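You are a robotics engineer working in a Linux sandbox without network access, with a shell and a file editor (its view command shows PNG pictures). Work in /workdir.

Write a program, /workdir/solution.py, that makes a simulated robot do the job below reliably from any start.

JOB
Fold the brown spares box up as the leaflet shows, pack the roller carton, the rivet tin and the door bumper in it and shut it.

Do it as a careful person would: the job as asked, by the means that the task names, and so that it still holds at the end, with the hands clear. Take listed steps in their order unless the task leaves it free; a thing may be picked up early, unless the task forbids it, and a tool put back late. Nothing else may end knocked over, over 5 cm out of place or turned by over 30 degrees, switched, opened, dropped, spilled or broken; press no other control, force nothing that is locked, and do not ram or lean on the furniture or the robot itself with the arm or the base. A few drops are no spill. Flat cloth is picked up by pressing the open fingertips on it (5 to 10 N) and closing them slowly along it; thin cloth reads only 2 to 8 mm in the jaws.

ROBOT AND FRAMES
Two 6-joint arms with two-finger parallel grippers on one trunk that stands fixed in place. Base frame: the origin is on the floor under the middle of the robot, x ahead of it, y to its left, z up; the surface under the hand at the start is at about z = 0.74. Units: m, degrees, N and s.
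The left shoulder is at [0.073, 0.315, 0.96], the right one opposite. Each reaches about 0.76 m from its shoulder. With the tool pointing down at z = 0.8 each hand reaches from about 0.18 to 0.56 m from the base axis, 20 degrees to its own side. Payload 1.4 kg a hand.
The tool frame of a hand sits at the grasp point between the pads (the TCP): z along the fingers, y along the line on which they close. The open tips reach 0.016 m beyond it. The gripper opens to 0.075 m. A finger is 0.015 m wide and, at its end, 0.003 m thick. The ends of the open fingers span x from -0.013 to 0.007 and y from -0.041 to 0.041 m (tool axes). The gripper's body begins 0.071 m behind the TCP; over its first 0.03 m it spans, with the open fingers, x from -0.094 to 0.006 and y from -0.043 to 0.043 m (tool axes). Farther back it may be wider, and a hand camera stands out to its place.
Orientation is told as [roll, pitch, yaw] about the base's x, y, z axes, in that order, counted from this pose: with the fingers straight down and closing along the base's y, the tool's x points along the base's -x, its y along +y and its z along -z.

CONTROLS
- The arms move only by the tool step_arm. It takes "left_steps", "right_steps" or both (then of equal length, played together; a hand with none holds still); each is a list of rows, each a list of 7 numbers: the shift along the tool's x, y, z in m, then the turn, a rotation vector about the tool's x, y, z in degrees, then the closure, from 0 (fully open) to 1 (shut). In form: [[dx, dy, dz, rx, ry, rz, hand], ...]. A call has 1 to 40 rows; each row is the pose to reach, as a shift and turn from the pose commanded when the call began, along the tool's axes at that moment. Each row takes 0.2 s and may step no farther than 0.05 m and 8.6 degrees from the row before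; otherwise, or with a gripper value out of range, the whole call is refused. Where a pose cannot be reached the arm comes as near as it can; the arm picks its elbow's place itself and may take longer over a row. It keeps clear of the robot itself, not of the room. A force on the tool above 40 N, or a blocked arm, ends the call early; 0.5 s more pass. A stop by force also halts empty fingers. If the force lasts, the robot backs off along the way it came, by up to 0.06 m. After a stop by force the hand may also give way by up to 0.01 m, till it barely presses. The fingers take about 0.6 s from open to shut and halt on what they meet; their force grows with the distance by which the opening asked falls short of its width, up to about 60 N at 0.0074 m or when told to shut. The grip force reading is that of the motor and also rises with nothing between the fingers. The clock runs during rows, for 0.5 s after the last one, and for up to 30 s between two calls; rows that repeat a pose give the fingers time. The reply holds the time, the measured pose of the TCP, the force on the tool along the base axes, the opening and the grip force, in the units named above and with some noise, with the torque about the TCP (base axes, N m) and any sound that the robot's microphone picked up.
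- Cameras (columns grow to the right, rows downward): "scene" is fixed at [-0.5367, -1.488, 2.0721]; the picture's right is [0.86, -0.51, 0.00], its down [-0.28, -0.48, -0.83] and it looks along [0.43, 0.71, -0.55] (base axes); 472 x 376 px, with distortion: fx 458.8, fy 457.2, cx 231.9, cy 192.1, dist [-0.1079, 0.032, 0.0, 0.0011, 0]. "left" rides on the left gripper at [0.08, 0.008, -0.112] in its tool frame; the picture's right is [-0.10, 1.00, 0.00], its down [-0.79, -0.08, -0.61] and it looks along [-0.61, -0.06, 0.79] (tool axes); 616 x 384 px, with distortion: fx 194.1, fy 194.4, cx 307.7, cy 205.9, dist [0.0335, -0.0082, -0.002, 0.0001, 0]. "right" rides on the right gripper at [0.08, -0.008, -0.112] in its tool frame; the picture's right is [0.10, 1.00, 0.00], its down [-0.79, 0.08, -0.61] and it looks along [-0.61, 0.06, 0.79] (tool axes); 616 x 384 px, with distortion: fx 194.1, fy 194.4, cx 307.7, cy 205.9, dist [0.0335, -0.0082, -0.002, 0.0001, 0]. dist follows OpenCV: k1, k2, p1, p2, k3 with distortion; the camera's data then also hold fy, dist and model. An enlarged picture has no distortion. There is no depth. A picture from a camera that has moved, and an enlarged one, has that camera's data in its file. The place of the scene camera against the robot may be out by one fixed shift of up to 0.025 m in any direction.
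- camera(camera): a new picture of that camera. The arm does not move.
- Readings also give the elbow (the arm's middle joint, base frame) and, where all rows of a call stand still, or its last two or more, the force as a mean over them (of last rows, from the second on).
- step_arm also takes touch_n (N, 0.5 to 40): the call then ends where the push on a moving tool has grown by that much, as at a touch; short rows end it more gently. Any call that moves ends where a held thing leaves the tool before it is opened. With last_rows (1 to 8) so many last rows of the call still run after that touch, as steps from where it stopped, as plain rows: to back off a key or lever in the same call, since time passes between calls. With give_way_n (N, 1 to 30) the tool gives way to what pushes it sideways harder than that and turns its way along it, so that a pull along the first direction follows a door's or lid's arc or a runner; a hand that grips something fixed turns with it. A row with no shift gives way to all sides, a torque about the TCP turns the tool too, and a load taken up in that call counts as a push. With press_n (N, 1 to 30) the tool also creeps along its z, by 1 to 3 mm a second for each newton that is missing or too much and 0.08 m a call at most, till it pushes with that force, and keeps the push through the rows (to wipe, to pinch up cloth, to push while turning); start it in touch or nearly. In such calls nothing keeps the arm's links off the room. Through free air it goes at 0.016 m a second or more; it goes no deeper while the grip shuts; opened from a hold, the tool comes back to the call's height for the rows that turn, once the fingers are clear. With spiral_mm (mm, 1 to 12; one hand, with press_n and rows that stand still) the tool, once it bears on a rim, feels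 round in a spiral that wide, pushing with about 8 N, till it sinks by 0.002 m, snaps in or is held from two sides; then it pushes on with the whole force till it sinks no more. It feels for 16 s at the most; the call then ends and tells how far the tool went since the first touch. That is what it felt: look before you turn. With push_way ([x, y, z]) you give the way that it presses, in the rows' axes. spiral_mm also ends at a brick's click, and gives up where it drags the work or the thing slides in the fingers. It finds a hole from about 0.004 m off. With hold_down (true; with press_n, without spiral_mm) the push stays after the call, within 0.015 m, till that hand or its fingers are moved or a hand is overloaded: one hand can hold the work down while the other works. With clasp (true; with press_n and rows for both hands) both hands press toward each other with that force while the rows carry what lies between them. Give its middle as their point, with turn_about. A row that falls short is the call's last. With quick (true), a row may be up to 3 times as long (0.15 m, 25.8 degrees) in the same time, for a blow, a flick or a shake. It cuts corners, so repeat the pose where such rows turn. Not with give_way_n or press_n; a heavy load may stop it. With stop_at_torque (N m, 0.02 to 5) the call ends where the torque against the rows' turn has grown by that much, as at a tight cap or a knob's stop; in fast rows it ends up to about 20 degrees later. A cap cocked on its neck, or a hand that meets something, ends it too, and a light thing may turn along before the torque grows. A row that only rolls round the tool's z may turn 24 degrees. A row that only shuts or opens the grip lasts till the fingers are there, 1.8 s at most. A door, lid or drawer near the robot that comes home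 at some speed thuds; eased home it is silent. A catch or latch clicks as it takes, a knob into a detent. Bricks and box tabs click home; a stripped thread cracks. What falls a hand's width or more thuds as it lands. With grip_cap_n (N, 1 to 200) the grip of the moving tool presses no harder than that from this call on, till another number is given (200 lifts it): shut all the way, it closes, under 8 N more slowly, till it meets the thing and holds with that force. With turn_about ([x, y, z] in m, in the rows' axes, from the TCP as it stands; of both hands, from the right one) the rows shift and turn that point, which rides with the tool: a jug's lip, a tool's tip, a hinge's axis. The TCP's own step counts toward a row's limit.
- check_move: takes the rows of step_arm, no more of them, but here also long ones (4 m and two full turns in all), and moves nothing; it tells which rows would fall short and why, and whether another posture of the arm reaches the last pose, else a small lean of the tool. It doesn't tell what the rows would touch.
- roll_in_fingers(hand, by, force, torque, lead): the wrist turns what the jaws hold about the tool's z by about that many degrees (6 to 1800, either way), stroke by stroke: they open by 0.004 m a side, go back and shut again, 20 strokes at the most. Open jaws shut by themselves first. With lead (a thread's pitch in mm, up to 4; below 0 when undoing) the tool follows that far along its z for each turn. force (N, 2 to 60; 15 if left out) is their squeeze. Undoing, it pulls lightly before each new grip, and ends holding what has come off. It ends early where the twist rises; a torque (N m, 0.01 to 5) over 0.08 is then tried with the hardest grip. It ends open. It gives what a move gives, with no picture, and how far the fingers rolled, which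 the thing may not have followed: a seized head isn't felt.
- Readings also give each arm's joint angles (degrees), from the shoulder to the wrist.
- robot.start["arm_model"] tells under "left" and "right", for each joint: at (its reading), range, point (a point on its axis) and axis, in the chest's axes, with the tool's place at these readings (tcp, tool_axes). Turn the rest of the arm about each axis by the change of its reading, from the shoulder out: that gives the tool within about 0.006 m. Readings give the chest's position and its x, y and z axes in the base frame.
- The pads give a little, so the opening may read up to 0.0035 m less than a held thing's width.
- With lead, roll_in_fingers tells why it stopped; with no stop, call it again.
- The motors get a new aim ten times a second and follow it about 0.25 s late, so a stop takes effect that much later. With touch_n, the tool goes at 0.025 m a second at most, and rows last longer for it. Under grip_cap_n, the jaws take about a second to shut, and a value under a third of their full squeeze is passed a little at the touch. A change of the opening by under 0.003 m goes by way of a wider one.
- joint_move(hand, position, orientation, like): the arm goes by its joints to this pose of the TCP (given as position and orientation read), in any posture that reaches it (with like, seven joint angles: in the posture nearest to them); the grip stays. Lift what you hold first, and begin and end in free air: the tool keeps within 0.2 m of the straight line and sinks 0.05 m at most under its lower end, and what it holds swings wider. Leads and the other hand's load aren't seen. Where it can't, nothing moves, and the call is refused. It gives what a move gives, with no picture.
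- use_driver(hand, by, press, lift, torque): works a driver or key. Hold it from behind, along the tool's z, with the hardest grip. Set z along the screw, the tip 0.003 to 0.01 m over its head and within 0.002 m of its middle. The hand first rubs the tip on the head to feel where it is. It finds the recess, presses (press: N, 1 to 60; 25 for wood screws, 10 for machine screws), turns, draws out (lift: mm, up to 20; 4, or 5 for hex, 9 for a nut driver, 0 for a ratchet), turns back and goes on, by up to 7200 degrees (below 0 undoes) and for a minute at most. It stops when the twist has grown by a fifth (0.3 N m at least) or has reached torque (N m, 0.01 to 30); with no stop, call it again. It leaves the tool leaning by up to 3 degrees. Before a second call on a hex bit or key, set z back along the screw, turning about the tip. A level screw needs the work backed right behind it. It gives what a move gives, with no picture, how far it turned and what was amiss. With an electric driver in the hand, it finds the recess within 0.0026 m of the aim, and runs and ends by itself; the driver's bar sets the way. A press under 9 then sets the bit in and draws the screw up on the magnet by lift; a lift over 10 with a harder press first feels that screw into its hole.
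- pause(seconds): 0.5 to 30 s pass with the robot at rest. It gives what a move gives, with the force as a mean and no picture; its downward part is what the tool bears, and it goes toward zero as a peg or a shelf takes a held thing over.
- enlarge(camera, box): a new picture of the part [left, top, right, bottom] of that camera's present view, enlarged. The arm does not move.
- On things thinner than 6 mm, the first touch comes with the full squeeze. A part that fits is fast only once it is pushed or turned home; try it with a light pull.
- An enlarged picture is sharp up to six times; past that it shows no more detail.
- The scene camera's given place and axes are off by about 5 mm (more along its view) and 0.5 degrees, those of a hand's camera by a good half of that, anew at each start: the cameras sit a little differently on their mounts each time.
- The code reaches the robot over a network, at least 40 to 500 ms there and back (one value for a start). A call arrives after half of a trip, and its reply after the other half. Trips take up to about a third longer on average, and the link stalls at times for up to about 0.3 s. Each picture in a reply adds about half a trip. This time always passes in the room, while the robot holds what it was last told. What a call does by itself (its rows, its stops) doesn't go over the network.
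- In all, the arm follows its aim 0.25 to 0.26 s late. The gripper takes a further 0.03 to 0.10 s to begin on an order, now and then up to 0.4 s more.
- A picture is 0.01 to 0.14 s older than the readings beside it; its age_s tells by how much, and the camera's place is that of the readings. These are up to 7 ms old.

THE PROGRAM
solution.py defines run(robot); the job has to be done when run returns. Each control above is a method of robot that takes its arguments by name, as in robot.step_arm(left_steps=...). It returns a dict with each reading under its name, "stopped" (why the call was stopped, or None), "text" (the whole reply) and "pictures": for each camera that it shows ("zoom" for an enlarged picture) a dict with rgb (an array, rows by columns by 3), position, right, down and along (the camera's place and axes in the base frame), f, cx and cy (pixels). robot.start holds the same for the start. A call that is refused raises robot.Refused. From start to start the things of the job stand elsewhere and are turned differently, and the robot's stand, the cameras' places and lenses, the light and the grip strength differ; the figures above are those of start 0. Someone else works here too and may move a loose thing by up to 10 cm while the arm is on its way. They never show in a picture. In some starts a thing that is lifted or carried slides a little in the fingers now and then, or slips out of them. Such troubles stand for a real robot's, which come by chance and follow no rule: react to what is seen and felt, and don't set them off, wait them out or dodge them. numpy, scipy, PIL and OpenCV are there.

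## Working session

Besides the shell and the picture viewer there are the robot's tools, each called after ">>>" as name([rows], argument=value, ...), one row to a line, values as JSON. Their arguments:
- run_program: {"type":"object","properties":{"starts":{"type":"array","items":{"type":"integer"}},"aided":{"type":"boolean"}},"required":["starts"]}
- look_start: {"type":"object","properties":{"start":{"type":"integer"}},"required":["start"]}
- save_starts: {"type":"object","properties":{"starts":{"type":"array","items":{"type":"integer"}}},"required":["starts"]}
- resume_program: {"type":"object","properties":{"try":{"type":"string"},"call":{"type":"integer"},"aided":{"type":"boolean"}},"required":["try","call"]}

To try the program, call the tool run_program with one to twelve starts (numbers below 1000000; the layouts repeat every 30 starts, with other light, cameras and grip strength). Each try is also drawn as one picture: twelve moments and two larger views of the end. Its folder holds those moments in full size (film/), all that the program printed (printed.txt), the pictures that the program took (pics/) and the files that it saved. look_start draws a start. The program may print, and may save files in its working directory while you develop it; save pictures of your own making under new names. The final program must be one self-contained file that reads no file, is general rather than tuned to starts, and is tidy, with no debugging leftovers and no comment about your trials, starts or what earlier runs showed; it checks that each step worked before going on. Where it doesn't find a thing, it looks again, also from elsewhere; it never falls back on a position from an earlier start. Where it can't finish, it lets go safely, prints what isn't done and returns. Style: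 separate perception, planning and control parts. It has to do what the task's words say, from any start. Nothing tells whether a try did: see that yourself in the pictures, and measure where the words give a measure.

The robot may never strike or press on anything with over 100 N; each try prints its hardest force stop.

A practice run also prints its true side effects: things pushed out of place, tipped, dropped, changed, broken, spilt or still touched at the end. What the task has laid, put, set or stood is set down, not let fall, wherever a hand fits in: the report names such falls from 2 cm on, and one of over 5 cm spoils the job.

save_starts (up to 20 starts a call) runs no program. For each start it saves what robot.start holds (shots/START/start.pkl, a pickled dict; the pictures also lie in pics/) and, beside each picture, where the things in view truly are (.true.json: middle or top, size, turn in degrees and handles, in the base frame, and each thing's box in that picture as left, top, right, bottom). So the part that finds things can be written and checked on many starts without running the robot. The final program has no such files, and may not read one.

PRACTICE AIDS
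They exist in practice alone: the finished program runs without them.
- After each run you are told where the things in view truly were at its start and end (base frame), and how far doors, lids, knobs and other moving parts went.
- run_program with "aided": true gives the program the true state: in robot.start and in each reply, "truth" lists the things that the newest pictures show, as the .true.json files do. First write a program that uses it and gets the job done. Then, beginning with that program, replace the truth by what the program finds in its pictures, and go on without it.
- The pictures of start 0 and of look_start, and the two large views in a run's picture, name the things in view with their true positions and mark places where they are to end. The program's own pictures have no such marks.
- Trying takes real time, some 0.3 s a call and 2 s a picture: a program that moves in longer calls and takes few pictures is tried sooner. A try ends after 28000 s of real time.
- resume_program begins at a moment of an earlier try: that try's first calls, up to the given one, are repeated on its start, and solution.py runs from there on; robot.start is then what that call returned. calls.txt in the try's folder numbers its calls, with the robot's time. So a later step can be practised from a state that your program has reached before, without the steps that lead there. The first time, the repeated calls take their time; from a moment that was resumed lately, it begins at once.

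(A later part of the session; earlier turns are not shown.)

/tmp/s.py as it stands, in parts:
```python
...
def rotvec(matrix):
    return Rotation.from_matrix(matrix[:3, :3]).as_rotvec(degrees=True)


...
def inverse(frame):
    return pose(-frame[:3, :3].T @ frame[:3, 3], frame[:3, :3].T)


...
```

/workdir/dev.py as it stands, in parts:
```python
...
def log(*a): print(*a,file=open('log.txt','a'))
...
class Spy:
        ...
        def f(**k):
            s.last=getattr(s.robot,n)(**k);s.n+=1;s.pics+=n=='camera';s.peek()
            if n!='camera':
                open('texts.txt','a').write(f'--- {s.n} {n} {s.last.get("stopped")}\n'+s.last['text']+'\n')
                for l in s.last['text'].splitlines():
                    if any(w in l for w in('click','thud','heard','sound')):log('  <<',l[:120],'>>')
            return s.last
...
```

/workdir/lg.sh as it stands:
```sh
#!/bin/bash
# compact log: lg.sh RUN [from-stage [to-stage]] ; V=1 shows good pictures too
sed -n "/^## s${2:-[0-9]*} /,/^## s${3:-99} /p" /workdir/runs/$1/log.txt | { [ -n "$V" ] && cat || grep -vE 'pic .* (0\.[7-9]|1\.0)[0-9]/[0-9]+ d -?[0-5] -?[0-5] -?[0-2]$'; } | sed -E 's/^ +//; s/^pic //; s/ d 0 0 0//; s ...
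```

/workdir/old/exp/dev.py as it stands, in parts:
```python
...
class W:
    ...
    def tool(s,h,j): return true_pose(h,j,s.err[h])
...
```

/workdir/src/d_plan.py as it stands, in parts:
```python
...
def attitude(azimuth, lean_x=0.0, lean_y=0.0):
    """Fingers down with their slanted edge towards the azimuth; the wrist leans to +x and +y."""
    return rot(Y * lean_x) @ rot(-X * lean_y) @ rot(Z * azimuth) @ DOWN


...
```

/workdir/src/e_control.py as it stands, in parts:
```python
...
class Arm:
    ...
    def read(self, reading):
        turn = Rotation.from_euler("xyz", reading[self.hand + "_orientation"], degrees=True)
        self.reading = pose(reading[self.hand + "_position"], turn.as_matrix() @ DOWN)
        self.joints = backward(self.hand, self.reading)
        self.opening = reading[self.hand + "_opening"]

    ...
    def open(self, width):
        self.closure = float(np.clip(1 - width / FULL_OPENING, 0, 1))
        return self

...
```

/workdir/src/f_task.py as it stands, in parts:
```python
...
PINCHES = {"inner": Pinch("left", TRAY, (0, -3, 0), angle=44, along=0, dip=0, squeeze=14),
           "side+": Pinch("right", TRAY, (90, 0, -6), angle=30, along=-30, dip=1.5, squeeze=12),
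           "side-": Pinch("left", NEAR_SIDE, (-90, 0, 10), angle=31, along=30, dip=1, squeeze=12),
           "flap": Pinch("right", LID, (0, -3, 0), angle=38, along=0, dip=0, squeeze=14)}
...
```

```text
truly, at the end (base frame, m): brown spares box middle [0.368, 0.019, 0.741], turned 0.0 degrees; roller carton middle [0.48, -0.411, 0.751], turned 92.0 degrees; brown spares box inside top [0.368, 0.021, 0.743], turned 0.0 degrees; rivet tin middle [0.405, -0.448, 0.75], turned -145.0 degrees; door bumper middle [0.376, -0.396, 0.75], turned -160.0 degrees; brown spares box right side middle [0.486, 0.018, 0.745], turned to 7.2 degrees (shut 90.0, open 0.0); brown spares box right back ear middle [0.486, 0.121, 0.745], turned to 0.1 degrees (shut 90.0, open 0.0); brown spares box back wall middle [0.368, 0.122, 0.741], turned to 0.1 degrees (shut 90.0, open 0.0); brown spares box right front ear middle [0.485, -0.084, 0.745], turned to 0.1 degrees (shut 90.0, open 0.0); brown spares box right lid wing middle [0.476, 0.223, 0.742], turned to 0.1 degrees (shut 90.0, open 0.0); brown spares box front wall middle [0.367, -0.084, 0.742], turned to 0.1 degrees (shut 90.0, open 0.0); brown spares box wall top middle [0.367, -0.114, 0.742], turned to 1.2 degrees (shut 90.0, open 0.0); brown spares box lid middle [0.369, 0.22, 0.742], turned to -0.1 degrees (shut 90.0, open 0.0); brown spares box inner wall middle [0.367, -0.143, 0.746], turned to 8.3 degrees (shut 90.0, open 0.0); brown spares box left side middle [0.25, 0.02, 0.742], turned to 0.1 degrees (shut 90.0, open 0.0); brown spares box left back ear middle [0.25, 0.122, 0.742], turned to 0.0 degrees (shut 90.0, open 0.0)
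truly, parts that move: brown spares box front wall turns from 90 (shut) to 0 (open) degrees: -0 at the start, -0.2 to 0.1 on the way, 0.1 at the end; brown spares box left side turns from 90 (shut) to 0 (open) degrees: -0 at the start, -0 to 0.1 on the way, 0.1 at the end; brown spares box left front ear turns from 90 (shut) to 0 (open) degrees: -0 at the start, -0 to 0.1 on the way, 0.1 at the end; brown spares box wall top turns from 90 (shut) to 0 (open) degrees: -0 at the start, -0 to 10.9 on the way, 1.2 at the end; brown spares box inner wall turns from 90 (shut) to 0 (open) degrees: -0 at the start, -0 to 29.3 on the way, 8.3 at the end; brown spares box back wall turns from 90 (shut) to 0 (open) degrees: -0 at the start, -0.1 to 0.1 on the way, 0.1 at the end; brown spares box left back ear turns from 90 (shut) to 0 (open) degrees: 0 at the start, 0 to 0 on the way, 0 at the end; brown spares box right side turns from 90 (shut) to 0 (open) degrees: -0 at the start, -0 to 7.2 on the way, 7.2 at the end
Traceback (most recent call last):
  File "solution.py", line 7, in run
    if n in(89,70,78,80):go(robot,until=3,tries=3,then=exp.pinches)
                         ~~^^^^^^^^^^^^^^^^^^^^^^^^^^^^^^^^^^^^^^^^
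  File "/workdir/dev.py", line 101, in go
    if then:then(rig,folder,spy)
            ~~~~^^^^^^^^^^^^^^^^
  File "/workdir/exp.py", line 22, in pinches
    arm.wait(10);rig.play();P(ch,*out,f'later {spy.A[crease]:.1f}',sep=' | ')
                            ~^^^^^^^^^^^^^^^^^^^^^^^^^^^^^^^^^^^^^^^^^^^^^^^^
TypeError: P() got an unexpected keyword argument 'sep'

start 80: the program crashed; ended at 229 s after 112 calls; force stops 0; side effects: wp box is still touched; wp box left side is still touched; picture: runs/081_start80/film.png
truly, at the start (base frame, m): brown spares box middle [0.427, -0.011, 0.741], turned 170.0 degrees; roller carton middle [0.437, 0.292, 0.751], turned 117.0 degrees; brown spares box inside top [0.427, -0.013, 0.743], turned 170.0 degrees; rivet tin middle [0.338, 0.215, 0.75], turned 88.0 degrees; door bumper middle [0.522, -0.452, 0.75], turned -127.0 degrees; brown spares box right front ear middle [0.329, 0.11, 0.741], turned to -0.0 degrees (shut 90.0, open 0.0); brown spares box right side middle [0.311, 0.009, 0.741], turned to -0.0 degrees (shut 90.0, open 0.0); brown spares box front wall middle [0.445, 0.09, 0.741], turned to -0.0 degrees (shut 90.0, open 0.0); brown spares box wall top middle [0.451, 0.12, 0.741], turned to -0.0 degrees (shut 90.0, open 0.0); brown spares box inner wall middle [0.456, 0.149, 0.741], turned to -0.0 degrees (shut 90.0, open 0.0); brown spares box right lid wing middle [0.286, -0.194, 0.741], turned to 0.0 degrees (shut 90.0, open 0.0); brown spares box right back ear middle [0.293, -0.092, 0.741], turned to 0.0 degrees (shut 90.0, open 0.0); brown spares box lid middle [0.392, -0.21, 0.741], turned to -0.0 degrees (shut 90.0, open 0.0); brown spares box back wall middle [0.409,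 -0.113, 0.741], turned to -0.0 degrees (shut 90.0, open 0.0); brown spares box lid flap middle [0.376, -0.302, 0.741], turned to 0.0 degrees (shut 90.0, open 0.0); brown spares box left front ear middle [0.561, 0.069, 0.741], turned to -0.0 degrees (shut 90.0, open 0.0)
truly, at the end (base frame, m): brown spares box middle [0.37, -0.024, 0.741], turned 179.0 degrees; brown spares box inside top [0.37, -0.025, 0.743], turned 179.0 degrees; door bumper middle [0.333, 0.308, 0.75], turned -91.0 degrees; brown spares box left side middle [0.487, -0.026, 0.745], turned to 7.4 degrees (shut 90.0, open 0.0); brown spares box left back ear middle [0.485, -0.129, 0.745], turned to 0.1 degrees (shut 90.0, open 0.0); brown spares box back wall middle [0.367, -0.127, 0.741], turned to 0.1 degrees (shut 90.0, open 0.0); brown spares box left front ear middle [0.49, 0.076, 0.745], turned to 0.1 degrees (shut 90.0, open 0.0); brown spares box left lid wing middle [0.472, -0.231, 0.742], turned to 0.2 degrees (shut 90.0, open 0.0); brown spares box front wall middle [0.372, 0.08, 0.742], turned to 0.2 degrees (shut 90.0, open 0.0); brown spares box lid middle [0.365, -0.225, 0.742], turned to -0.1 degrees (shut 90.0, open 0.0); brown spares box wall top middle [0.373, 0.109, 0.742], turned to 1.0 degrees (shut 90.0, open 0.0); leaflet middle [0.702, -0.076, 0.885], turned -91.0 degrees; brown spares box inner wall middle [0.373, 0.138, 0.746], turned to 8.3 degrees (shut 90.0, open 0.0); brown spares box right side middle [0.251, -0.021, 0.742], turned to 0.0 degrees (shut 90.0, open 0.0); brown spares box right back ear middle [0.249, -0.124, 0.741], turned to 0.0 degrees (shut 90.0, open 0.0); brown spares box right front ear middle [0.254, 0.081, 0.742], turned to 0.1 degrees (shut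 90.0, open 0.0)
truly, parts that move: brown spares box right front ear turns from 90 (shut) to 0 (open) degrees: -0 at the start, -0 to 0.1 on the way, 0.1 at the end; brown spares box right side turns from 90 (shut) to 0 (open) degrees: -0 at the start, -0 to -0 on the way, 0 at the end; brown spares box front wall turns from 90 (shut) to 0 (open) degrees: -0 at the start, -0.2 to 0.2 on the way, 0.2 at the end; brown spares box wall top turns from 90 (shut) to 0 (open) degrees: -0 at the start, -0 to 11.2 on the way, 1 at the end; brown spares box inner wall turns from 90 (shut) to 0 (open) degrees: -0 at the start, -0 to 28.1 on the way, 8.3 at the end; brown spares box right lid wing turns from 90 (shut) to 0 (open) degrees: 0 at the start, 0 to 0.1 on the way, 0.1 at the end; brown spares box right back ear turns from 90 (shut) to 0 (open) degrees: 0 at the start, 0 to 0 on the way, 0 at the end; brown spares box lid turns from 90 (shut) to 0 (open) degrees: -0 at the start, -0.1 to -0 on the way, -0.1 at the end
Traceback (most recent call last):
  File "solution.py", line 7, in run
    if n in(89,70,78,80):go(robot,until=3,tries=3,then=exp.pinches)
                         ~~^^^^^^^^^^^^^^^^^^^^^^^^^^^^^^^^^^^^^^^^
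  File "/workdir/dev.py", line 101, in go
    if then:then(rig,folder,spy)
            ~~~~^^^^^^^^^^^^^^^^
  File "/workdir/exp.py", line 22, in pinches
    arm.wait(10);rig.play();P(ch,*out,f'later {spy.A[crease]:.1f}',sep=' | ')
                            ~^^^^^^^^^^^^^^^^^^^^^^^^^^^^^^^^^^^^^^^^^^^^^^^^
TypeError: P() got an unexpected keyword argument 'sep'

start 108: the program ran to its end; ended at 982 s after 355 calls; force stops 0; side effects: none; picture: runs/081_start108/film.png
truly, at the start (base frame, m): brown spares box middle [0.423, -0.131, 0.741], turned -22.0 degrees; roller carton middle [0.364, 0.248, 0.751], turned -15.0 degrees; brown spares box inside top [0.424, -0.13, 0.743], turned -22.0 degrees; rivet tin middle [0.495, 0.286, 0.75], turned -4.0 degrees; door bumper middle [0.376, -0.396, 0.75], turned -160.0 degrees; brown spares box left side middle [0.314, -0.086, 0.741], turned to -0.0 degrees (shut 90.0, open 0.0); brown spares box left front ear middle [0.275, -0.181, 0.741], turned to -0.0 degrees (shut 90.0, open 0.0); brown spares box front wall middle [0.384, -0.227, 0.741], turned to -0.0 degrees (shut 90.0, open 0.0); brown spares box left back ear middle [0.353, 0.008, 0.741], turned to 0.0 degrees (shut 90.0, open 0.0); brown spares box wall top middle [0.373, -0.254, 0.741], turned to -0.0 degrees (shut 90.0, open 0.0); brown spares box inner wall middle [0.362, -0.282, 0.741], turned to -0.0 degrees (shut 90.0, open 0.0); brown spares box left lid wing middle [0.401, 0.099, 0.741], turned to 0.0 degrees (shut 90.0, open 0.0); brown spares box back wall middle [0.462, -0.036, 0.741], turned to -0.0 degrees (shut 90.0, open 0.0); brown spares box right side middle [0.533, -0.176, 0.741], turned to -0.0 degrees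 (shut 90.0, open 0.0); brown spares box right front ear middle [0.494, -0.271, 0.741], turned to -0.0 degrees (shut 90.0, open 0.0); brown spares box lid middle [0.499, 0.055, 0.741], turned to 0.0 degrees (shut 90.0, open 0.0)
truly, at the end (base frame, m): brown spares box wall top middle [0.374, -0.174, 0.795], turned to 80.2 degrees (shut 90.0, open 0.0); brown spares box front wall middle [0.374, -0.177, 0.768], turned to 89.6 degrees (shut 90.0, open 0.0); brown spares box inner wall middle [0.374, -0.17, 0.77], turned to 99.0 degrees (shut 90.0, open 0.0); brown spares box lid middle [0.374, -0.094, 0.791], turned to 94.3 degrees (shut 90.0, open 0.0); brown spares box left side middle [0.282, -0.1, 0.768], turned to 89.7 degrees (shut 90.0, open 0.0); brown spares box left lid wing middle [0.286, -0.096, 0.771], turned to 88.1 degrees (shut 90.0, open 0.0); brown spares box right side middle [0.466, -0.101, 0.768], turned to 89.7 degrees (shut 90.0, open 0.0); brown spares box back wall middle [0.374, -0.023, 0.768], turned to 88.3 degrees (shut 90.0, open 0.0); grey care caddy middle [0.455, 0.591, 0.756], turned -90.0 degrees; leaflet middle [0.715, -0.098, 0.885], turned -90.0 degrees
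truly, parts that move: brown spares box left side turns from 90 (shut) to 0 (open) degrees: -0 at the start, -0 to 135.3 on the way, 89.7 at the end; brown spares box left front ear turns from 90 (shut) to 0 (open) degrees: -0 at the start, -1.9 to 134.2 on the way, 89.6 at the end; brown spares box front wall turns from 90 (shut) to 0 (open) degrees: -0 at the start, -0.3 to 94.7 on the way, 89.6 at the end; brown spares box left back ear turns from 90 (shut) to 0 (open) degrees: 0 at the start, -1.9 to 151.3 on the way, 90.5 at the end; brown spares box wall top turns from 90 (shut) to 0 (open) degrees: -0 at the start, -0 to 97.2 on the way, 80.2 at the end; brown spares box inner wall turns from 90 (shut) to 0 (open) degrees: -0 at the start, -0 to 102.2 on the way, 99 at the end; brown spares box left lid wing turns from 90 (shut) to 0 (open) degrees: 0 at the start, 0 to 149.6 on the way, 88.1 at the end; brown spares box back wall turns from 90 (shut) to 0 (open) degrees: -0 at the start, -2.4 to 90.5 on the way, 88.3 at the end
finished 960.7 front=90/90 top=76/80 inner=99/99 back=90/88 lid=98/94 flap=86/86 side+=87/90 front ear+=84/90 back ear+=86/90 wing+=85/88 side-=87/90 front ear-=84/90 back ear-=84/90 wing-=85/88

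start 118: the program ran to its end; ended at 966 s after 359 calls; force stops 0; side effects: none; picture: runs/081_start118/film.png
truly, at the start (base frame, m): brown spares box middle [0.36, -0.114, 0.741], turned -176.0 degrees; roller carton middle [0.285, 0.165, 0.751], turned -125.0 degrees; brown spares box inside top [0.36, -0.116, 0.743], turned -176.0 degrees; rivet tin middle [0.395, 0.184, 0.75], turned 75.0 degrees; door bumper middle [0.532, -0.436, 0.75], turned -45.0 degrees; brown spares box right front ear middle [0.235, -0.021, 0.741], turned to -0.0 degrees (shut 90.0, open 0.0); brown spares box inner wall middle [0.348, 0.048, 0.741], turned to -0.0 degrees (shut 90.0, open 0.0); brown spares box wall top middle [0.35, 0.018, 0.741], turned to -0.0 degrees (shut 90.0, open 0.0); brown spares box front wall middle [0.352, -0.012, 0.741], turned to -0.0 degrees (shut 90.0, open 0.0); brown spares box right side middle [0.242, -0.124, 0.741], turned to 0.0 degrees (shut 90.0, open 0.0); brown spares box back wall middle [0.368, -0.217, 0.741], turned to -0.0 degrees (shut 90.0, open 0.0); brown spares box right back ear middle [0.25, -0.226, 0.741], turned to 0.0 degrees (shut 90.0, open 0.0); brown spares box lid middle [0.376, -0.315, 0.741], turned to 0.0 degrees (shut 90.0, open 0.0); brown spares box right lid wing middle [0.269, -0.327, 0.741], turned to 0.0 degrees (shut 90.0, open 0.0); brown spares box left front ear middle [0.47, -0.003, 0.741], turned to -0.0 degrees (shut 90.0, open 0.0); brown spares box left back ear middle [0.486, -0.208, 0.741], turned to 0.0 degrees (shut 90.0, open 0.0)
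truly, at the end (base frame, m): brown spares box wall top middle [0.342, 0.154, 0.795], turned to 80.1 degrees (shut 90.0, open 0.0); brown spares box front wall middle [0.342, 0.157, 0.768], turned to 89.6 degrees (shut 90.0, open 0.0); brown spares box inner wall middle [0.342, 0.15, 0.77], turned to 99.0 degrees (shut 90.0, open 0.0); brown spares box lid flap middle [0.342, 0.145, 0.766], turned to 85.0 degrees (shut 90.0, open 0.0); brown spares box lid middle [0.343, 0.073, 0.791], turned to 94.8 degrees (shut 90.0, open 0.0); brown spares box right side middle [0.251, 0.08, 0.768], turned to 89.7 degrees (shut 90.0, open 0.0); brown spares box right lid wing middle [0.255, 0.075, 0.771], turned to 88.1 degrees (shut 90.0, open 0.0); brown spares box left side middle [0.434, 0.08, 0.768], turned to 89.7 degrees (shut 90.0, open 0.0); grey care caddy middle [0.355, 0.491, 0.756], turned -90.0 degrees; leaflet middle [0.606, -0.144, 0.885], turned -93.0 degrees; brown spares box back wall middle [0.343, 0.003, 0.768], turned to 87.8 degrees (shut 90.0, open 0.0)
truly, parts that move: brown spares box right front ear turns from 90 (shut) to 0 (open) degrees: -0 at the start, -3.2 to 134.1 on the way, 89.6 at the end; brown spares box inner wall turns from 90 (shut) to 0 (open) degrees: -0 at the start, -0 to 103.9 on the way, 99 at the end; brown spares box wall top turns from 90 (shut) to 0 (open) degrees: -0 at the start, -0 to 96.3 on the way, 80.1 at the end; brown spares box front wall turns from 90 (shut) to 0 (open) degrees: -0 at the start, -0.3 to 94.6 on the way, 89.6 at the end; brown spares box right side turns from 90 (shut) to 0 (open) degrees: 0 at the start, 0 to 136.1 on the way, 89.7 at the end; brown spares box back wall turns from 90 (shut) to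 0 (open) degrees: -0 at the start, -0.3 to 90.5 on the way, 87.8 at the end; brown spares box right back ear turns from 90 (shut) to 0 (open) degrees: 0 at the start, -3.2 to 151.3 on the way, 89.9 at the end; brown spares box lid turns from 90 (shut) to 0 (open) degrees: 0 at the start, -2.7 to 94.8 on the way, 94.8 at the end
finished 946.6 front=90/90 top=69/80 inner=107/99 back=89/88 lid=94/95 flap=86/85 side+=88/90 front ear+=84/90 back ear+=86/90 wing+=87/88 side-=87/90 front ear-=85/90 back ear-=88/90 wing-=84/88

start 106: the program ran to its end; ended at 941 s after 382 calls; force stops 0; side effects: none; picture: runs/081_start106/film.png
truly, at the start (base frame, m): brown spares box middle [0.43, -0.068, 0.741], turned 171.0 degrees; roller carton middle [0.306, 0.211, 0.751], turned 154.0 degrees; brown spares box inside top [0.43, -0.069, 0.743], turned 171.0 degrees; rivet tin middle [0.503, 0.262, 0.75], turned 134.0 degrees; door bumper middle [0.293, -0.453, 0.75], turned 180.0 degrees; brown spares box back wall middle [0.414, -0.17, 0.741], turned to -0.0 degrees (shut 90.0, open 0.0); brown spares box right back ear middle [0.298, -0.151, 0.741], turned to 0.0 degrees (shut 90.0, open 0.0); brown spares box lid middle [0.399, -0.267, 0.741], turned to 0.0 degrees (shut 90.0, open 0.0); brown spares box right lid wing middle [0.293, -0.253, 0.741], turned to 0.0 degrees (shut 90.0, open 0.0); brown spares box right side middle [0.313, -0.05, 0.741], turned to 0.0 degrees (shut 90.0, open 0.0); brown spares box right front ear middle [0.329, 0.052, 0.741], turned to -0.0 degrees (shut 90.0, open 0.0); brown spares box left back ear middle [0.531, -0.187, 0.741], turned to 0.0 degrees (shut 90.0, open 0.0); brown spares box left lid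 wing middle [0.505, -0.286, 0.741], turned to 0.0 degrees (shut 90.0, open 0.0); brown spares box lid flap middle [0.385, -0.359, 0.741], turned to 0.0 degrees (shut 90.0, open 0.0); brown spares box left side middle [0.547, -0.086, 0.741], turned to 0.0 degrees (shut 90.0, open 0.0); brown spares box inner wall middle [0.455, 0.093, 0.741], turned to -0.0 degrees (shut 90.0, open 0.0)
truly, at the end (base frame, m): brown spares box wall top middle [0.379, 0.157, 0.795], turned to 80.9 degrees (shut 90.0, open 0.0); brown spares box front wall middle [0.379, 0.161, 0.768], turned to 89.5 degrees (shut 90.0, open 0.0); brown spares box inner wall middle [0.379, 0.154, 0.769], turned to 98.2 degrees (shut 90.0, open 0.0); brown spares box lid flap middle [0.379, 0.149, 0.766], turned to 85.2 degrees (shut 90.0, open 0.0); brown spares box lid middle [0.379, 0.077, 0.791], turned to 94.6 degrees (shut 90.0, open 0.0); brown spares box right side middle [0.287, 0.084, 0.768], turned to 89.7 degrees (shut 90.0, open 0.0); brown spares box right lid wing middle [0.291, 0.079, 0.771], turned to 88.1 degrees (shut 90.0, open 0.0); brown spares box left side middle [0.47, 0.084, 0.768], turned to 89.7 degrees (shut 90.0, open 0.0); brown spares box back wall middle [0.379, 0.006, 0.768], turned to 88.0 degrees (shut 90.0, open 0.0); grey care caddy middle [0.405, 0.541, 0.756], turned -90.0 degrees; leaflet middle [0.663, -0.156, 0.885], turned -90.0 degrees
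truly, parts that move: brown spares box back wall turns from 90 (shut) to 0 (open) degrees: -0 at the start, -0.7 to 90.5 on the way, 88 at the end; brown spares box right back ear turns from 90 (shut) to 0 (open) degrees: 0 at the start, -3.2 to 151.1 on the way, 90.1 at the end; brown spares box lid turns from 90 (shut) to 0 (open) degrees: 0 at the start, -1.6 to 94.6 on the way, 94.6 at the end; brown spares box right lid wing turns from 90 (shut) to 0 (open) degrees: 0 at the start, 0 to 146.6 on the way, 88.1 at the end; brown spares box right side turns from 90 (shut) to 0 (open) degrees: 0 at the start, 0 to 136.1 on the way, 89.7 at the end; brown spares box right front ear turns from 90 (shut) to 0 (open) degrees: -0 at the start, -3.2 to 134.5 on the way, 89.6 at the end; brown spares box left back ear turns from 90 (shut) to 0 (open) degrees: 0 at the start, -1.6 to 150.7 on the way, 90.1 at the end; brown spares box left lid wing turns from 90 (shut) to 0 (open) degrees: 0 at the start, 0 to 132 on the way, 88.1 at the end
finished 922.7 front=89/90 top=79/81 inner=96/98 back=92/88 lid=94/95 flap=86/85 side+=88/90 front ear+=83/90 back ear+=86/90 wing+=86/88 side-=87/90 front ear-=83/90 back ear-=86/90 wing-=84/88

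start 119: the program ran to its end; ended at 387 s after 174 calls; force stops 1, the hardest at 40 N; side effects: none; picture: runs/081_start119/film.png
truly, at the start (base frame, m): brown spares box middle [0.364, -0.069, 0.741], turned 173.0 degrees; roller carton middle [0.438, 0.257, 0.751], turned 17.0 degrees; brown spares box inside top [0.364, -0.07, 0.743], turned 173.0 degrees; rivet tin middle [0.244, 0.129, 0.75], turned -16.0 degrees; door bumper middle [0.317, -0.451, 0.75], turned 31.0 degrees; brown spares box back wall middle [0.351, -0.171, 0.741], turned to -0.0 degrees (shut 90.0, open 0.0); brown spares box inner wall middle [0.385, 0.093, 0.741], turned to -0.0 degrees (shut 90.0, open 0.0); brown spares box wall top middle [0.381, 0.064, 0.741], turned to -0.0 degrees (shut 90.0, open 0.0); brown spares box right front ear middle [0.26, 0.048, 0.741], turned to -0.0 degrees (shut 90.0, open 0.0); brown spares box lid middle [0.339, -0.268, 0.741], turned to 0.0 degrees (shut 90.0, open 0.0); brown spares box front wall middle [0.378, 0.034, 0.741], turned to -0.0 degrees (shut 90.0, open 0.0); brown spares box left back ear middle [0.469, -0.185, 0.741], turned to 0.0 degrees (shut 90.0, open 0.0); brown spares box right back ear middle [0.234, -0.155, 0.741], turned to 0.0 degrees (shut 90.0, open 0.0); brown spares box left side middle [0.482, -0.084, 0.741], turned to 0.0 degrees (shut 90.0, open 0.0); brown spares box left lid wing middle [0.445, -0.285, 0.741], turned to 0.0 degrees (shut 90.0, open 0.0); brown spares box right side middle [0.247, -0.054, 0.741], turned to 0.0 degrees (shut 90.0, open 0.0)
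truly, at the end (base frame, m): brown spares box middle [0.355, -0.031, 0.741], turned 179.0 degrees; roller carton middle [0.438, 0.257, 0.751], turned 17.0 degrees; brown spares box inside top [0.355, -0.032, 0.743], turned 179.0 degrees; rivet tin middle [0.349, 0.326, 0.75], turned -125.0 degrees; door bumper middle [0.529, 0.336, 0.75], turned -2.0 degrees; brown spares box lid flap middle [0.349, -0.325, 0.742], turned to 0.1 degrees (shut 90.0, open 0.0); brown spares box lid middle [0.351, -0.232, 0.742], turned to -0.1 degrees (shut 90.0, open 0.0); brown spares box right lid wing middle [0.244, -0.233, 0.742], turned to 0.2 degrees (shut 90.0, open 0.0); brown spares box left lid wing middle [0.458, -0.237, 0.742], turned to 0.1 degrees (shut 90.0, open 0.0); brown spares box inner wall middle [0.358, 0.131, 0.747], turned to 5.6 degrees (shut 90.0, open 0.0); brown spares box back wall middle [0.353, -0.134, 0.742], turned to 0.1 degrees (shut 90.0, open 0.0); brown spares box right back ear middle [0.235, -0.131, 0.742], turned to 0.1 degrees (shut 90.0, open 0.0); brown spares box wall top middle [0.358, 0.102, 0.742], turned to 4.0 degrees (shut 90.0, open 0.0); brown spares box left back ear middle [0.471, -0.136, 0.742], turned to 0.9 degrees (shut 90.0, open 0.0); brown spares box front wall middle [0.357, 0.073, 0.742], turned to 0.3 degrees (shut 90.0, open 0.0); brown spares box right front ear middle [0.239, 0.074, 0.742], turned to 0.3 degrees (shut 90.0, open 0.0)
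truly, parts that move: brown spares box back wall turns from 90 (shut) to 0 (open) degrees: -0 at the start, -0.1 to 0.2 on the way, 0.1 at the end; brown spares box inner wall turns from 90 (shut) to 0 (open) degrees: -0 at the start, -0.1 to 23.3 on the way, 5.6 at the end; brown spares box wall top turns from 90 (shut) to 0 (open) degrees: -0 at the start, -0 to 15.9 on the way, 4 at the end; brown spares box right front ear turns from 90 (shut) to 0 (open) degrees: -0 at the start, -0 to 0.3 on the way, 0.3 at the end; brown spares box lid turns from 90 (shut) to 0 (open) degrees: 0 at the start, -0.2 to 0 on the way, -0.1 at the end; brown spares box front wall turns from 90 (shut) to 0 (open) degrees: -0 at the start, -0.3 to 0.5 on the way, 0.3 at the end; brown spares box left back ear turns from 90 (shut) to 0 (open) degrees: 0 at the start, 0 to 0.9 on the way, 0.9 at the end; brown spares box right back ear turns from 90 (shut) to 0 (open) degrees: 0 at the start, 0 to 0.1 on the way, 0.1 at the end
lifting the edge of the side+: a move was cut short (stopped in row 19 (right hand): the force on the tool passed its limit at 40 N (the readings are from after the stop); the commanded pose is now the measured one)
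folding the side+: lifting the edge of the side+ did not work
STOPPED at 3 fold the sides lifting the edge of the side+

start 120: the program ran to its end; ended at 1018 s after 394 calls; force stops 0; side effects: none; picture: runs/081_start120/film.png
truly, at the start (base frame, m): brown spares box middle [0.434, 0.085, 0.741], turned -171.0 degrees; roller carton middle [0.457, 0.419, 0.751], turned 120.0 degrees; brown spares box inside top [0.435, 0.084, 0.743], turned -171.0 degrees; rivet tin middle [0.562, 0.345, 0.75], turned -131.0 degrees; door bumper middle [0.384, -0.314, 0.75], turned 154.0 degrees; brown spares box right back ear middle [0.333, -0.034, 0.741], turned to 0.0 degrees (shut 90.0, open 0.0); brown spares box right lid wing middle [0.359, -0.133, 0.741], turned to 0.0 degrees (shut 90.0, open 0.0); brown spares box right side middle [0.317, 0.067, 0.741], turned to 0.0 degrees (shut 90.0, open 0.0); brown spares box back wall middle [0.45, -0.017, 0.741], turned to -0.0 degrees (shut 90.0, open 0.0); brown spares box lid middle [0.465, -0.114, 0.741], turned to 0.0 degrees (shut 90.0, open 0.0); brown spares box right front ear middle [0.302, 0.169, 0.741], turned to -0.0 degrees (shut 90.0, open 0.0); brown spares box lid flap middle [0.479, -0.206, 0.741], turned to 0.0 degrees (shut 90.0, open 0.0); brown spares box front wall middle [0.418, 0.187, 0.741], turned to -0.0 degrees (shut 90.0, open 0.0); brown spares box left back ear middle [0.567, 0.002, 0.741], turned to 0.0 degrees (shut 90.0, open 0.0); brown spares box wall top middle [0.414, 0.217, 0.741], turned to -0.0 degrees (shut 90.0, open 0.0); brown spares box left lid wing middle [0.571, -0.101, 0.741], turned to 0.0 degrees (shut 90.0, open 0.0)
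truly, at the end (base frame, m): brown spares box wall top middle [0.37, 0.15, 0.795], turned to 81.5 degrees (shut 90.0, open 0.0); brown spares box front wall middle [0.37, 0.153, 0.768], turned to 89.5 degrees (shut 90.0, open 0.0); brown spares box inner wall middle [0.37, 0.146, 0.769], turned to 97.7 degrees (shut 90.0, open 0.0); brown spares box lid flap middle [0.37, 0.142, 0.766], turned to 85.7 degrees (shut 90.0, open 0.0); brown spares box lid middle [0.371, 0.07, 0.791], turned to 94.2 degrees (shut 90.0, open 0.0); brown spares box right side middle [0.279, 0.075, 0.768], turned to 89.7 degrees (shut 90.0, open 0.0); brown spares box right lid wing middle [0.283, 0.071, 0.771], turned to 88.1 degrees (shut 90.0, open 0.0); brown spares box left side middle [0.462, 0.077, 0.768], turned to 89.7 degrees (shut 90.0, open 0.0); brown spares box back wall middle [0.371, -0.001, 0.768], turned to 88.5 degrees (shut 90.0, open 0.0); strike plunger middle [0.375, -0.595, 0.745], turned -87.0 degrees; drive hub middle [0.378, -0.645, 0.748], turned -95.0 degrees
truly, parts that move: brown spares box right back ear turns from 90 (shut) to 0 (open) degrees: 0 at the start, -3.5 to 151.1 on the way, 90.7 at the end; brown spares box right lid wing turns from 90 (shut) to 0 (open) degrees: 0 at the start, 0 to 146.9 on the way, 88.1 at the end; brown spares box right side turns from 90 (shut) to 0 (open) degrees: 0 at the start, 0 to 136.3 on the way, 89.7 at the end; brown spares box back wall turns from 90 (shut) to 0 (open) degrees: -0 at the start, -1.2 to 90.5 on the way, 88.5 at the end; brown spares box lid turns from 90 (shut) to 0 (open) degrees: 0 at the start, -0.8 to 94.2 on the way, 94.2 at the end; brown spares box right front ear turns from 90 (shut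) to 0 (open) degrees: -0 at the start, -3.5 to 134.4 on the way, 89.6 at the end; brown spares box lid flap turns from 90 (shut) to 0 (open) degrees: 0 at the start, -2.2 to 105 on the way, 85.7 at the end; brown spares box front wall turns from 90 (shut) to 0 (open) degrees: -0 at the start, -0.2 to 95 on the way, 89.5 at the end
   resumed after stopped in row 14 (left hand): the held thing left the tool; the commanded pose is now the measured one
finished 997.9 front=89/90 top=79/82 inner=96/98 back=97/88 lid=85/94 flap=83/86 side+=88/90 front ear+=84/90 back ear+=86/91 wing+=86/88 side-=87/90 front ear-=84/90 back ear-=86/91 wing-=83/88

start 121: the program ran to its end; ended at 1042 s after 369 calls; force stops 0; side effects: none; picture: runs/081_start121/film.png
truly, at the start (base frame, m): brown spares box middle [0.411, -0.002, 0.741], turned 161.0 degrees; roller carton middle [0.348, 0.299, 0.751], turned -126.0 degrees; brown spares box inside top [0.411, -0.004, 0.743], turned 161.0 degrees; rivet tin middle [0.454, 0.375, 0.75], turned 134.0 degrees; door bumper middle [0.463, -0.346, 0.75], turned -88.0 degrees; brown spares box right front ear middle [0.333, 0.134, 0.741], turned to -0.0 degrees (shut 90.0, open 0.0); brown spares box back wall middle [0.377, -0.099, 0.741], turned to -0.0 degrees (shut 90.0, open 0.0); brown spares box right back ear middle [0.266, -0.06, 0.741], turned to 0.0 degrees (shut 90.0, open 0.0); brown spares box lid middle [0.345, -0.192, 0.741], turned to -0.0 degrees (shut 90.0, open 0.0); brown spares box wall top middle [0.455, 0.124, 0.741], turned to -0.0 degrees (shut 90.0, open 0.0); brown spares box inner wall middle [0.464, 0.152, 0.741], turned to -0.0 degrees (shut 90.0, open 0.0); brown spares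 box right lid wing middle [0.243, -0.16, 0.741], turned to 0.0 degrees (shut 90.0, open 0.0); brown spares box front wall middle [0.445, 0.096, 0.741], turned to -0.0 degrees (shut 90.0, open 0.0); brown spares box right side middle [0.299, 0.037, 0.741], turned to -0.0 degrees (shut 90.0, open 0.0); brown spares box left back ear middle [0.489, -0.137, 0.741], turned to 0.0 degrees (shut 90.0, open 0.0); brown spares box left lid wing middle [0.445, -0.23, 0.741], turned to 0.0 degrees (shut 90.0, open 0.0)
truly, at the end (base frame, m): brown spares box wall top middle [0.37, 0.15, 0.795], turned to 82.1 degrees (shut 90.0, open 0.0); brown spares box front wall middle [0.37, 0.153, 0.768], turned to 89.6 degrees (shut 90.0, open 0.0); brown spares box inner wall middle [0.37, 0.146, 0.769], turned to 98.1 degrees (shut 90.0, open 0.0); brown spares box lid flap middle [0.37, 0.142, 0.766], turned to 84.2 degrees (shut 90.0, open 0.0); brown spares box lid middle [0.37, 0.07, 0.791], turned to 94.4 degrees (shut 90.0, open 0.0); brown spares box right side middle [0.279, 0.076, 0.768], turned to 89.7 degrees (shut 90.0, open 0.0); brown spares box right lid wing middle [0.283, 0.071, 0.771], turned to 88.1 degrees (shut 90.0, open 0.0); brown spares box left side middle [0.462, 0.077, 0.768], turned to 89.7 degrees (shut 90.0, open 0.0); brown spares box back wall middle [0.371, -0.001, 0.768], turned to 88.3 degrees (shut 90.0, open 0.0); strike plunger middle [0.375, -0.645, 0.745], turned -87.0 degrees
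truly, parts that move: brown spares box right front ear turns from 90 (shut) to 0 (open) degrees: -0 at the start, -3.6 to 134.6 on the way, 89.6 at the end; brown spares box back wall turns from 90 (shut) to 0 (open) degrees: -0 at the start, -0.6 to 90.5 on the way, 88.3 at the end; brown spares box right back ear turns from 90 (shut) to 0 (open) degrees: 0 at the start, -3.6 to 150.7 on the way, 89.5 at the end; brown spares box lid turns from 90 (shut) to 0 (open) degrees: -0 at the start, -1.7 to 94.4 on the way, 94.4 at the end; brown spares box wall top turns from 90 (shut) to 0 (open) degrees: -0 at the start, -0 to 97.7 on the way, 82.1 at the end; brown spares box inner wall turns from 90 (shut) to 0 (open) degrees: -0 at the start, -0 to 108.8 on the way, 98.1 at the end; brown spares box right lid wing turns from 90 (shut) to 0 (open) degrees: 0 at the start, 0 to 146.4 on the way, 88.1 at the end; brown spares box front wall turns from 90 (shut) to 0 (open) degrees: -0 at the start, -0.3 to 94.8 on the way, 89.6 at the end
   resumed after stopped in row 22 (left hand): the held thing left the tool; the commanded pose is now the measured one
finished 1022.3 front=89/90 top=79/82 inner=96/98 back=93/88 lid=95/94 flap=86/84 side+=87/90 front ear+=84/90 back ear+=86/90 wing+=87/88 side-=88/90 front ear-=84/90 back ear-=86/90 wing-=83/88
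```

```bash
cd /workdir; for s in 89 70 78 80; do echo == $s; sed -n '1p;5,6p;9p;13p' runs/081_start$s/watch.txt; done; ./lg.sh 081_start119 0 1 | cut -c1-900; ./lg.sh 081_start119 3 | cut -c1-1500
```

```text
== 89
planner would take [array([ 0. , -0.7,  7. ])] 11.668071671502952 box 353 -34 -3 err 1 1 0.0
    in 80.2 7.2 out 154.6 3.3 op 74.5 g 0 tq -0.85 a 0.0
    in 83.8 6.3 out 146.7 4.1 op 63.0 g 8 tq 0.09 a 0.1
    in 84.6 6.4 out 146.2 6.5 op 61.6 g 10 tq 0.61 a 2.5
    in 84.6 6.5 out 146.0 10.8 op 61.6 g 8 tq 0.63 a 7.1
== 70
planner would take [array([0., 0., 0.])] 18.49411844291212 box 355 -17 -1 err 0 1 -0.0
    in 76.7 7.3 out 151.1 2.8 op 74.5 g 0 tq -0.75 a 0.0
    in 83.9 5.0 out 145.6 3.1 op 61.7 g 8 tq 0.08 a 0.1
    in 83.8 5.1 out 145.5 5.4 op 61.7 g 8 tq 0.64 a 2.4
    in 84.0 5.4 out 145.4 9.2 op 61.5 g 14 tq 0.68 a 6.2
== 78
planner would take [array([2., 0., 0.])] 18.393984418878286 box 366 -19 0 err 1 2 -0.1
    in 79.0 5.5 out 153.5 1.3 op 74.6 g 0 tq -0.10 a 0.0
    in 85.5 4.1 out 148.9 2.2 op 63.4 g 0 tq -0.06 a 0.0
    in 85.0 4.4 out 148.0 4.8 op 63.0 g 0 tq -0.06 a 2.8
    in 84.7 4.2 out 147.2 8.4 op 62.7 g 0 tq -0.06 a 7.2
== 80
planner would take [array([2., 0., 0.])] 18.015846146770773 box 368 -23 -1 err 1 0 -0.2
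    in 77.5 5.7 out 151.9 1.6 op 74.5 g 0 tq -0.97 a 0.0
    in 82.8 4.4 out 148.1 2.5 op 65.3 g 9 tq 0.29 a 0.1
    in 82.0 4.7 out 147.2 5.5 op 65.2 g 9 tq 0.59 a 3.1
    in 82.2 5.2 out 147.0 10.0 op 65.0 g 7 tq 0.65 a 7.4
## s0 call 0;6 r 0.94/336 d -12 12 -1;1 l 0.00/0;5 l 0.30/212;1 l 0.00/0;13 l 0.93/239 d 18 12 -4;17 l 0.00/0 d 1 1 0;carton 417 273 ov 0.90 sh 0.89 err -21 16 3;tin 229 137 err -15 8 0;bumper 331 -435 err 14 16 3;box 364 -68 -7 err -8 13 2.3 ;carton 421 270 ov 0.78 sh 0.78 err -17 13 3;tin 233 135 ov 0.86 sh 0.86 err -11 6 0;bumper 326 -438 ov 0.89 sh 0.90 err 9 13 -3;room 175 690 525 -545 405 -310 150;gauge [-6.2 13.5  0. ] [-0.   0.   2.3]
s1 call 56;
## s3 call 100;# folding side+ 100 t218;# lifting edge of side+ 100 t218;box 357 -30 -2 err 2 1 0.4 side+=-0/0;# lifting edge of side+ 108 t238;box 363 -29 -2 err 2 0 0.3 side+=-3/0;# lifting edge of side+ 115 t255;box 371 -29 -2 err 1 0 0.3 side+=-2/0;# lifting edge of side+ 122 t270;# sliding box 122 t270;box 351 -32 -2 err 0 0 0.2 ;box 351 -32 -1 err 2 1 0.4 side+=-2/0;# lifting edge of side+ 143 t309;box 355 -31 -1 err 1 1 0.3 side+=-2/0;# lifting edge of side+ 150 t324;!! lifting edge of side+: a move was cut short (stopped in row 19 (right hand): force on tool passed its limit at 40 N (the readings are from after stop); commanded pose is now measured one);box 355 -30 -1 err -1 -1 0.2 side+=-0/0;carton 437 254 ov 0.78 sh 0.78 err -1 -3 1;tin 349 324 ov 0.88 sh 0.88 err 0 -2 0;bumper 528 331 ov 0.89 sh 0.95 err -1 -5 -0;!! folding side+: lifting edge of side+ did not work;box 355 -30 -1 err -1 0 0.2 side+=-1/0;carton 439 254 ov 0.90 sh 0.74 err 1 -3 -1;tin 347 324 ov 0.88 sh 0.88 err -2 -2 0;bumper 527 331 err -2 -5 -0;# folding side+ 172 t374;!! STOPPED at 3 fold sides lifting edge of side+;
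```

```bash
cd /workdir && cat > t_pinch3.py <<'EOF'
from dev import *
import glob,re
for crease in PINCHES:
  out=[]
  for d in sorted(glob.glob('runs/079_*')+glob.glob('runs/081_start1*')+(glob.glob('runs/075_*') if crease!='flap' else [])):
    L=open(d+'/log.txt').read();T=[l for l in open(d+'/trace.txt')];ns=sorted(int(f[:-4]) for f in os.listdir(d+'/views') if f[:-4].isdigit())
    for m in re.finditer(r'# lifting the edge of the (\S+) (\d+)',L):
        if m[1]!=crease:continue
        col={'inner':2,'flap':5,'side+':6,'side-':10}[m[1]]
        rows=[l for l in T if int(l.split()[0])>int(m[2])]
        k=next((i for i,l in enumerate(rows) if re.match(r'\d+ [lr] \S+ \S+ (2[6-9]|3\d) op (6[5-9]|7\d) ln \S+ \| box',l) and int(l.split()[0])+1 in ns),None)
        if k is None:continue
        rows=rows[k:k+4];ang=max(int(l.split('|')[-1].split()[col]) for l in rows)
        v,*_,w=pickle.load(open(f'{d}/views/{int(rows[0].split()[0])+1}.pkl','rb'))
        R=(inverse(w.box)@w.tool(v.hand,v.joints))[:3,:3];r=rotvec(R@attitude(*PINCHES[crease].attitude).T)
        out.append((round(r[2]),round(r[0 if 'side' in crease else 1]),ang))
  import collections
  g=collections.defaultdict(list)
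  for az,ln,a in out:g[round(az/3.5)*3.5,round(ln/2)*2].append(a)
  print(crease);[print('  ',k,g[k]) for k in sorted(g)]
EOF
python t_pinch3.py
```

```text
inner
   (0.0, 0) [28, 28, 6, 38, 28, 24, 22, 28, 28, 28, 26, 24, 28, 26, 24, 27, 25, 25, 20, 22, 29, 29, 30, 25, 24, 24, 26, 29, 23, 27, 26]
side+
   (-178.5, 4) [80]
   (0.0, 0) [28, 27, 28, 28, 27, 26, 8, 27, 8, 27, 27, 25, 25, 8, 32, 25, 28, 0, 26, 5, 30, 0, 2, 20]
   (0.0, 2) [10, 27, 26, 27, 8, 8, 29, 27, 1]
   (0.0, 4) [7]
   (3.5, 0) [1]
   (3.5, 2) [0, 1]
   (3.5, 4) [1]
   (7.0, 0) [0, 0, 0, 1, 1, 0, 0, 0, 0, 0, 0]
   (7.0, 4) [1]
side-
   (0.0, 0) [28, 29, 28, 29, 29, 29, 30, 30, 28, 28, 28, 29, 29, 30, 27, 29, 0, 6, 30, 26, 28, 29, 30, 28, 28, 30, 27, 28, 32]
   (0.0, 4) [0, 0, 0, 0, 0]
flap
   (0.0, 0) [36, 34, 33, 34, 34, 35, 34, 34, 38, 36, 31, 13, 35, 34, 33, 9]
```

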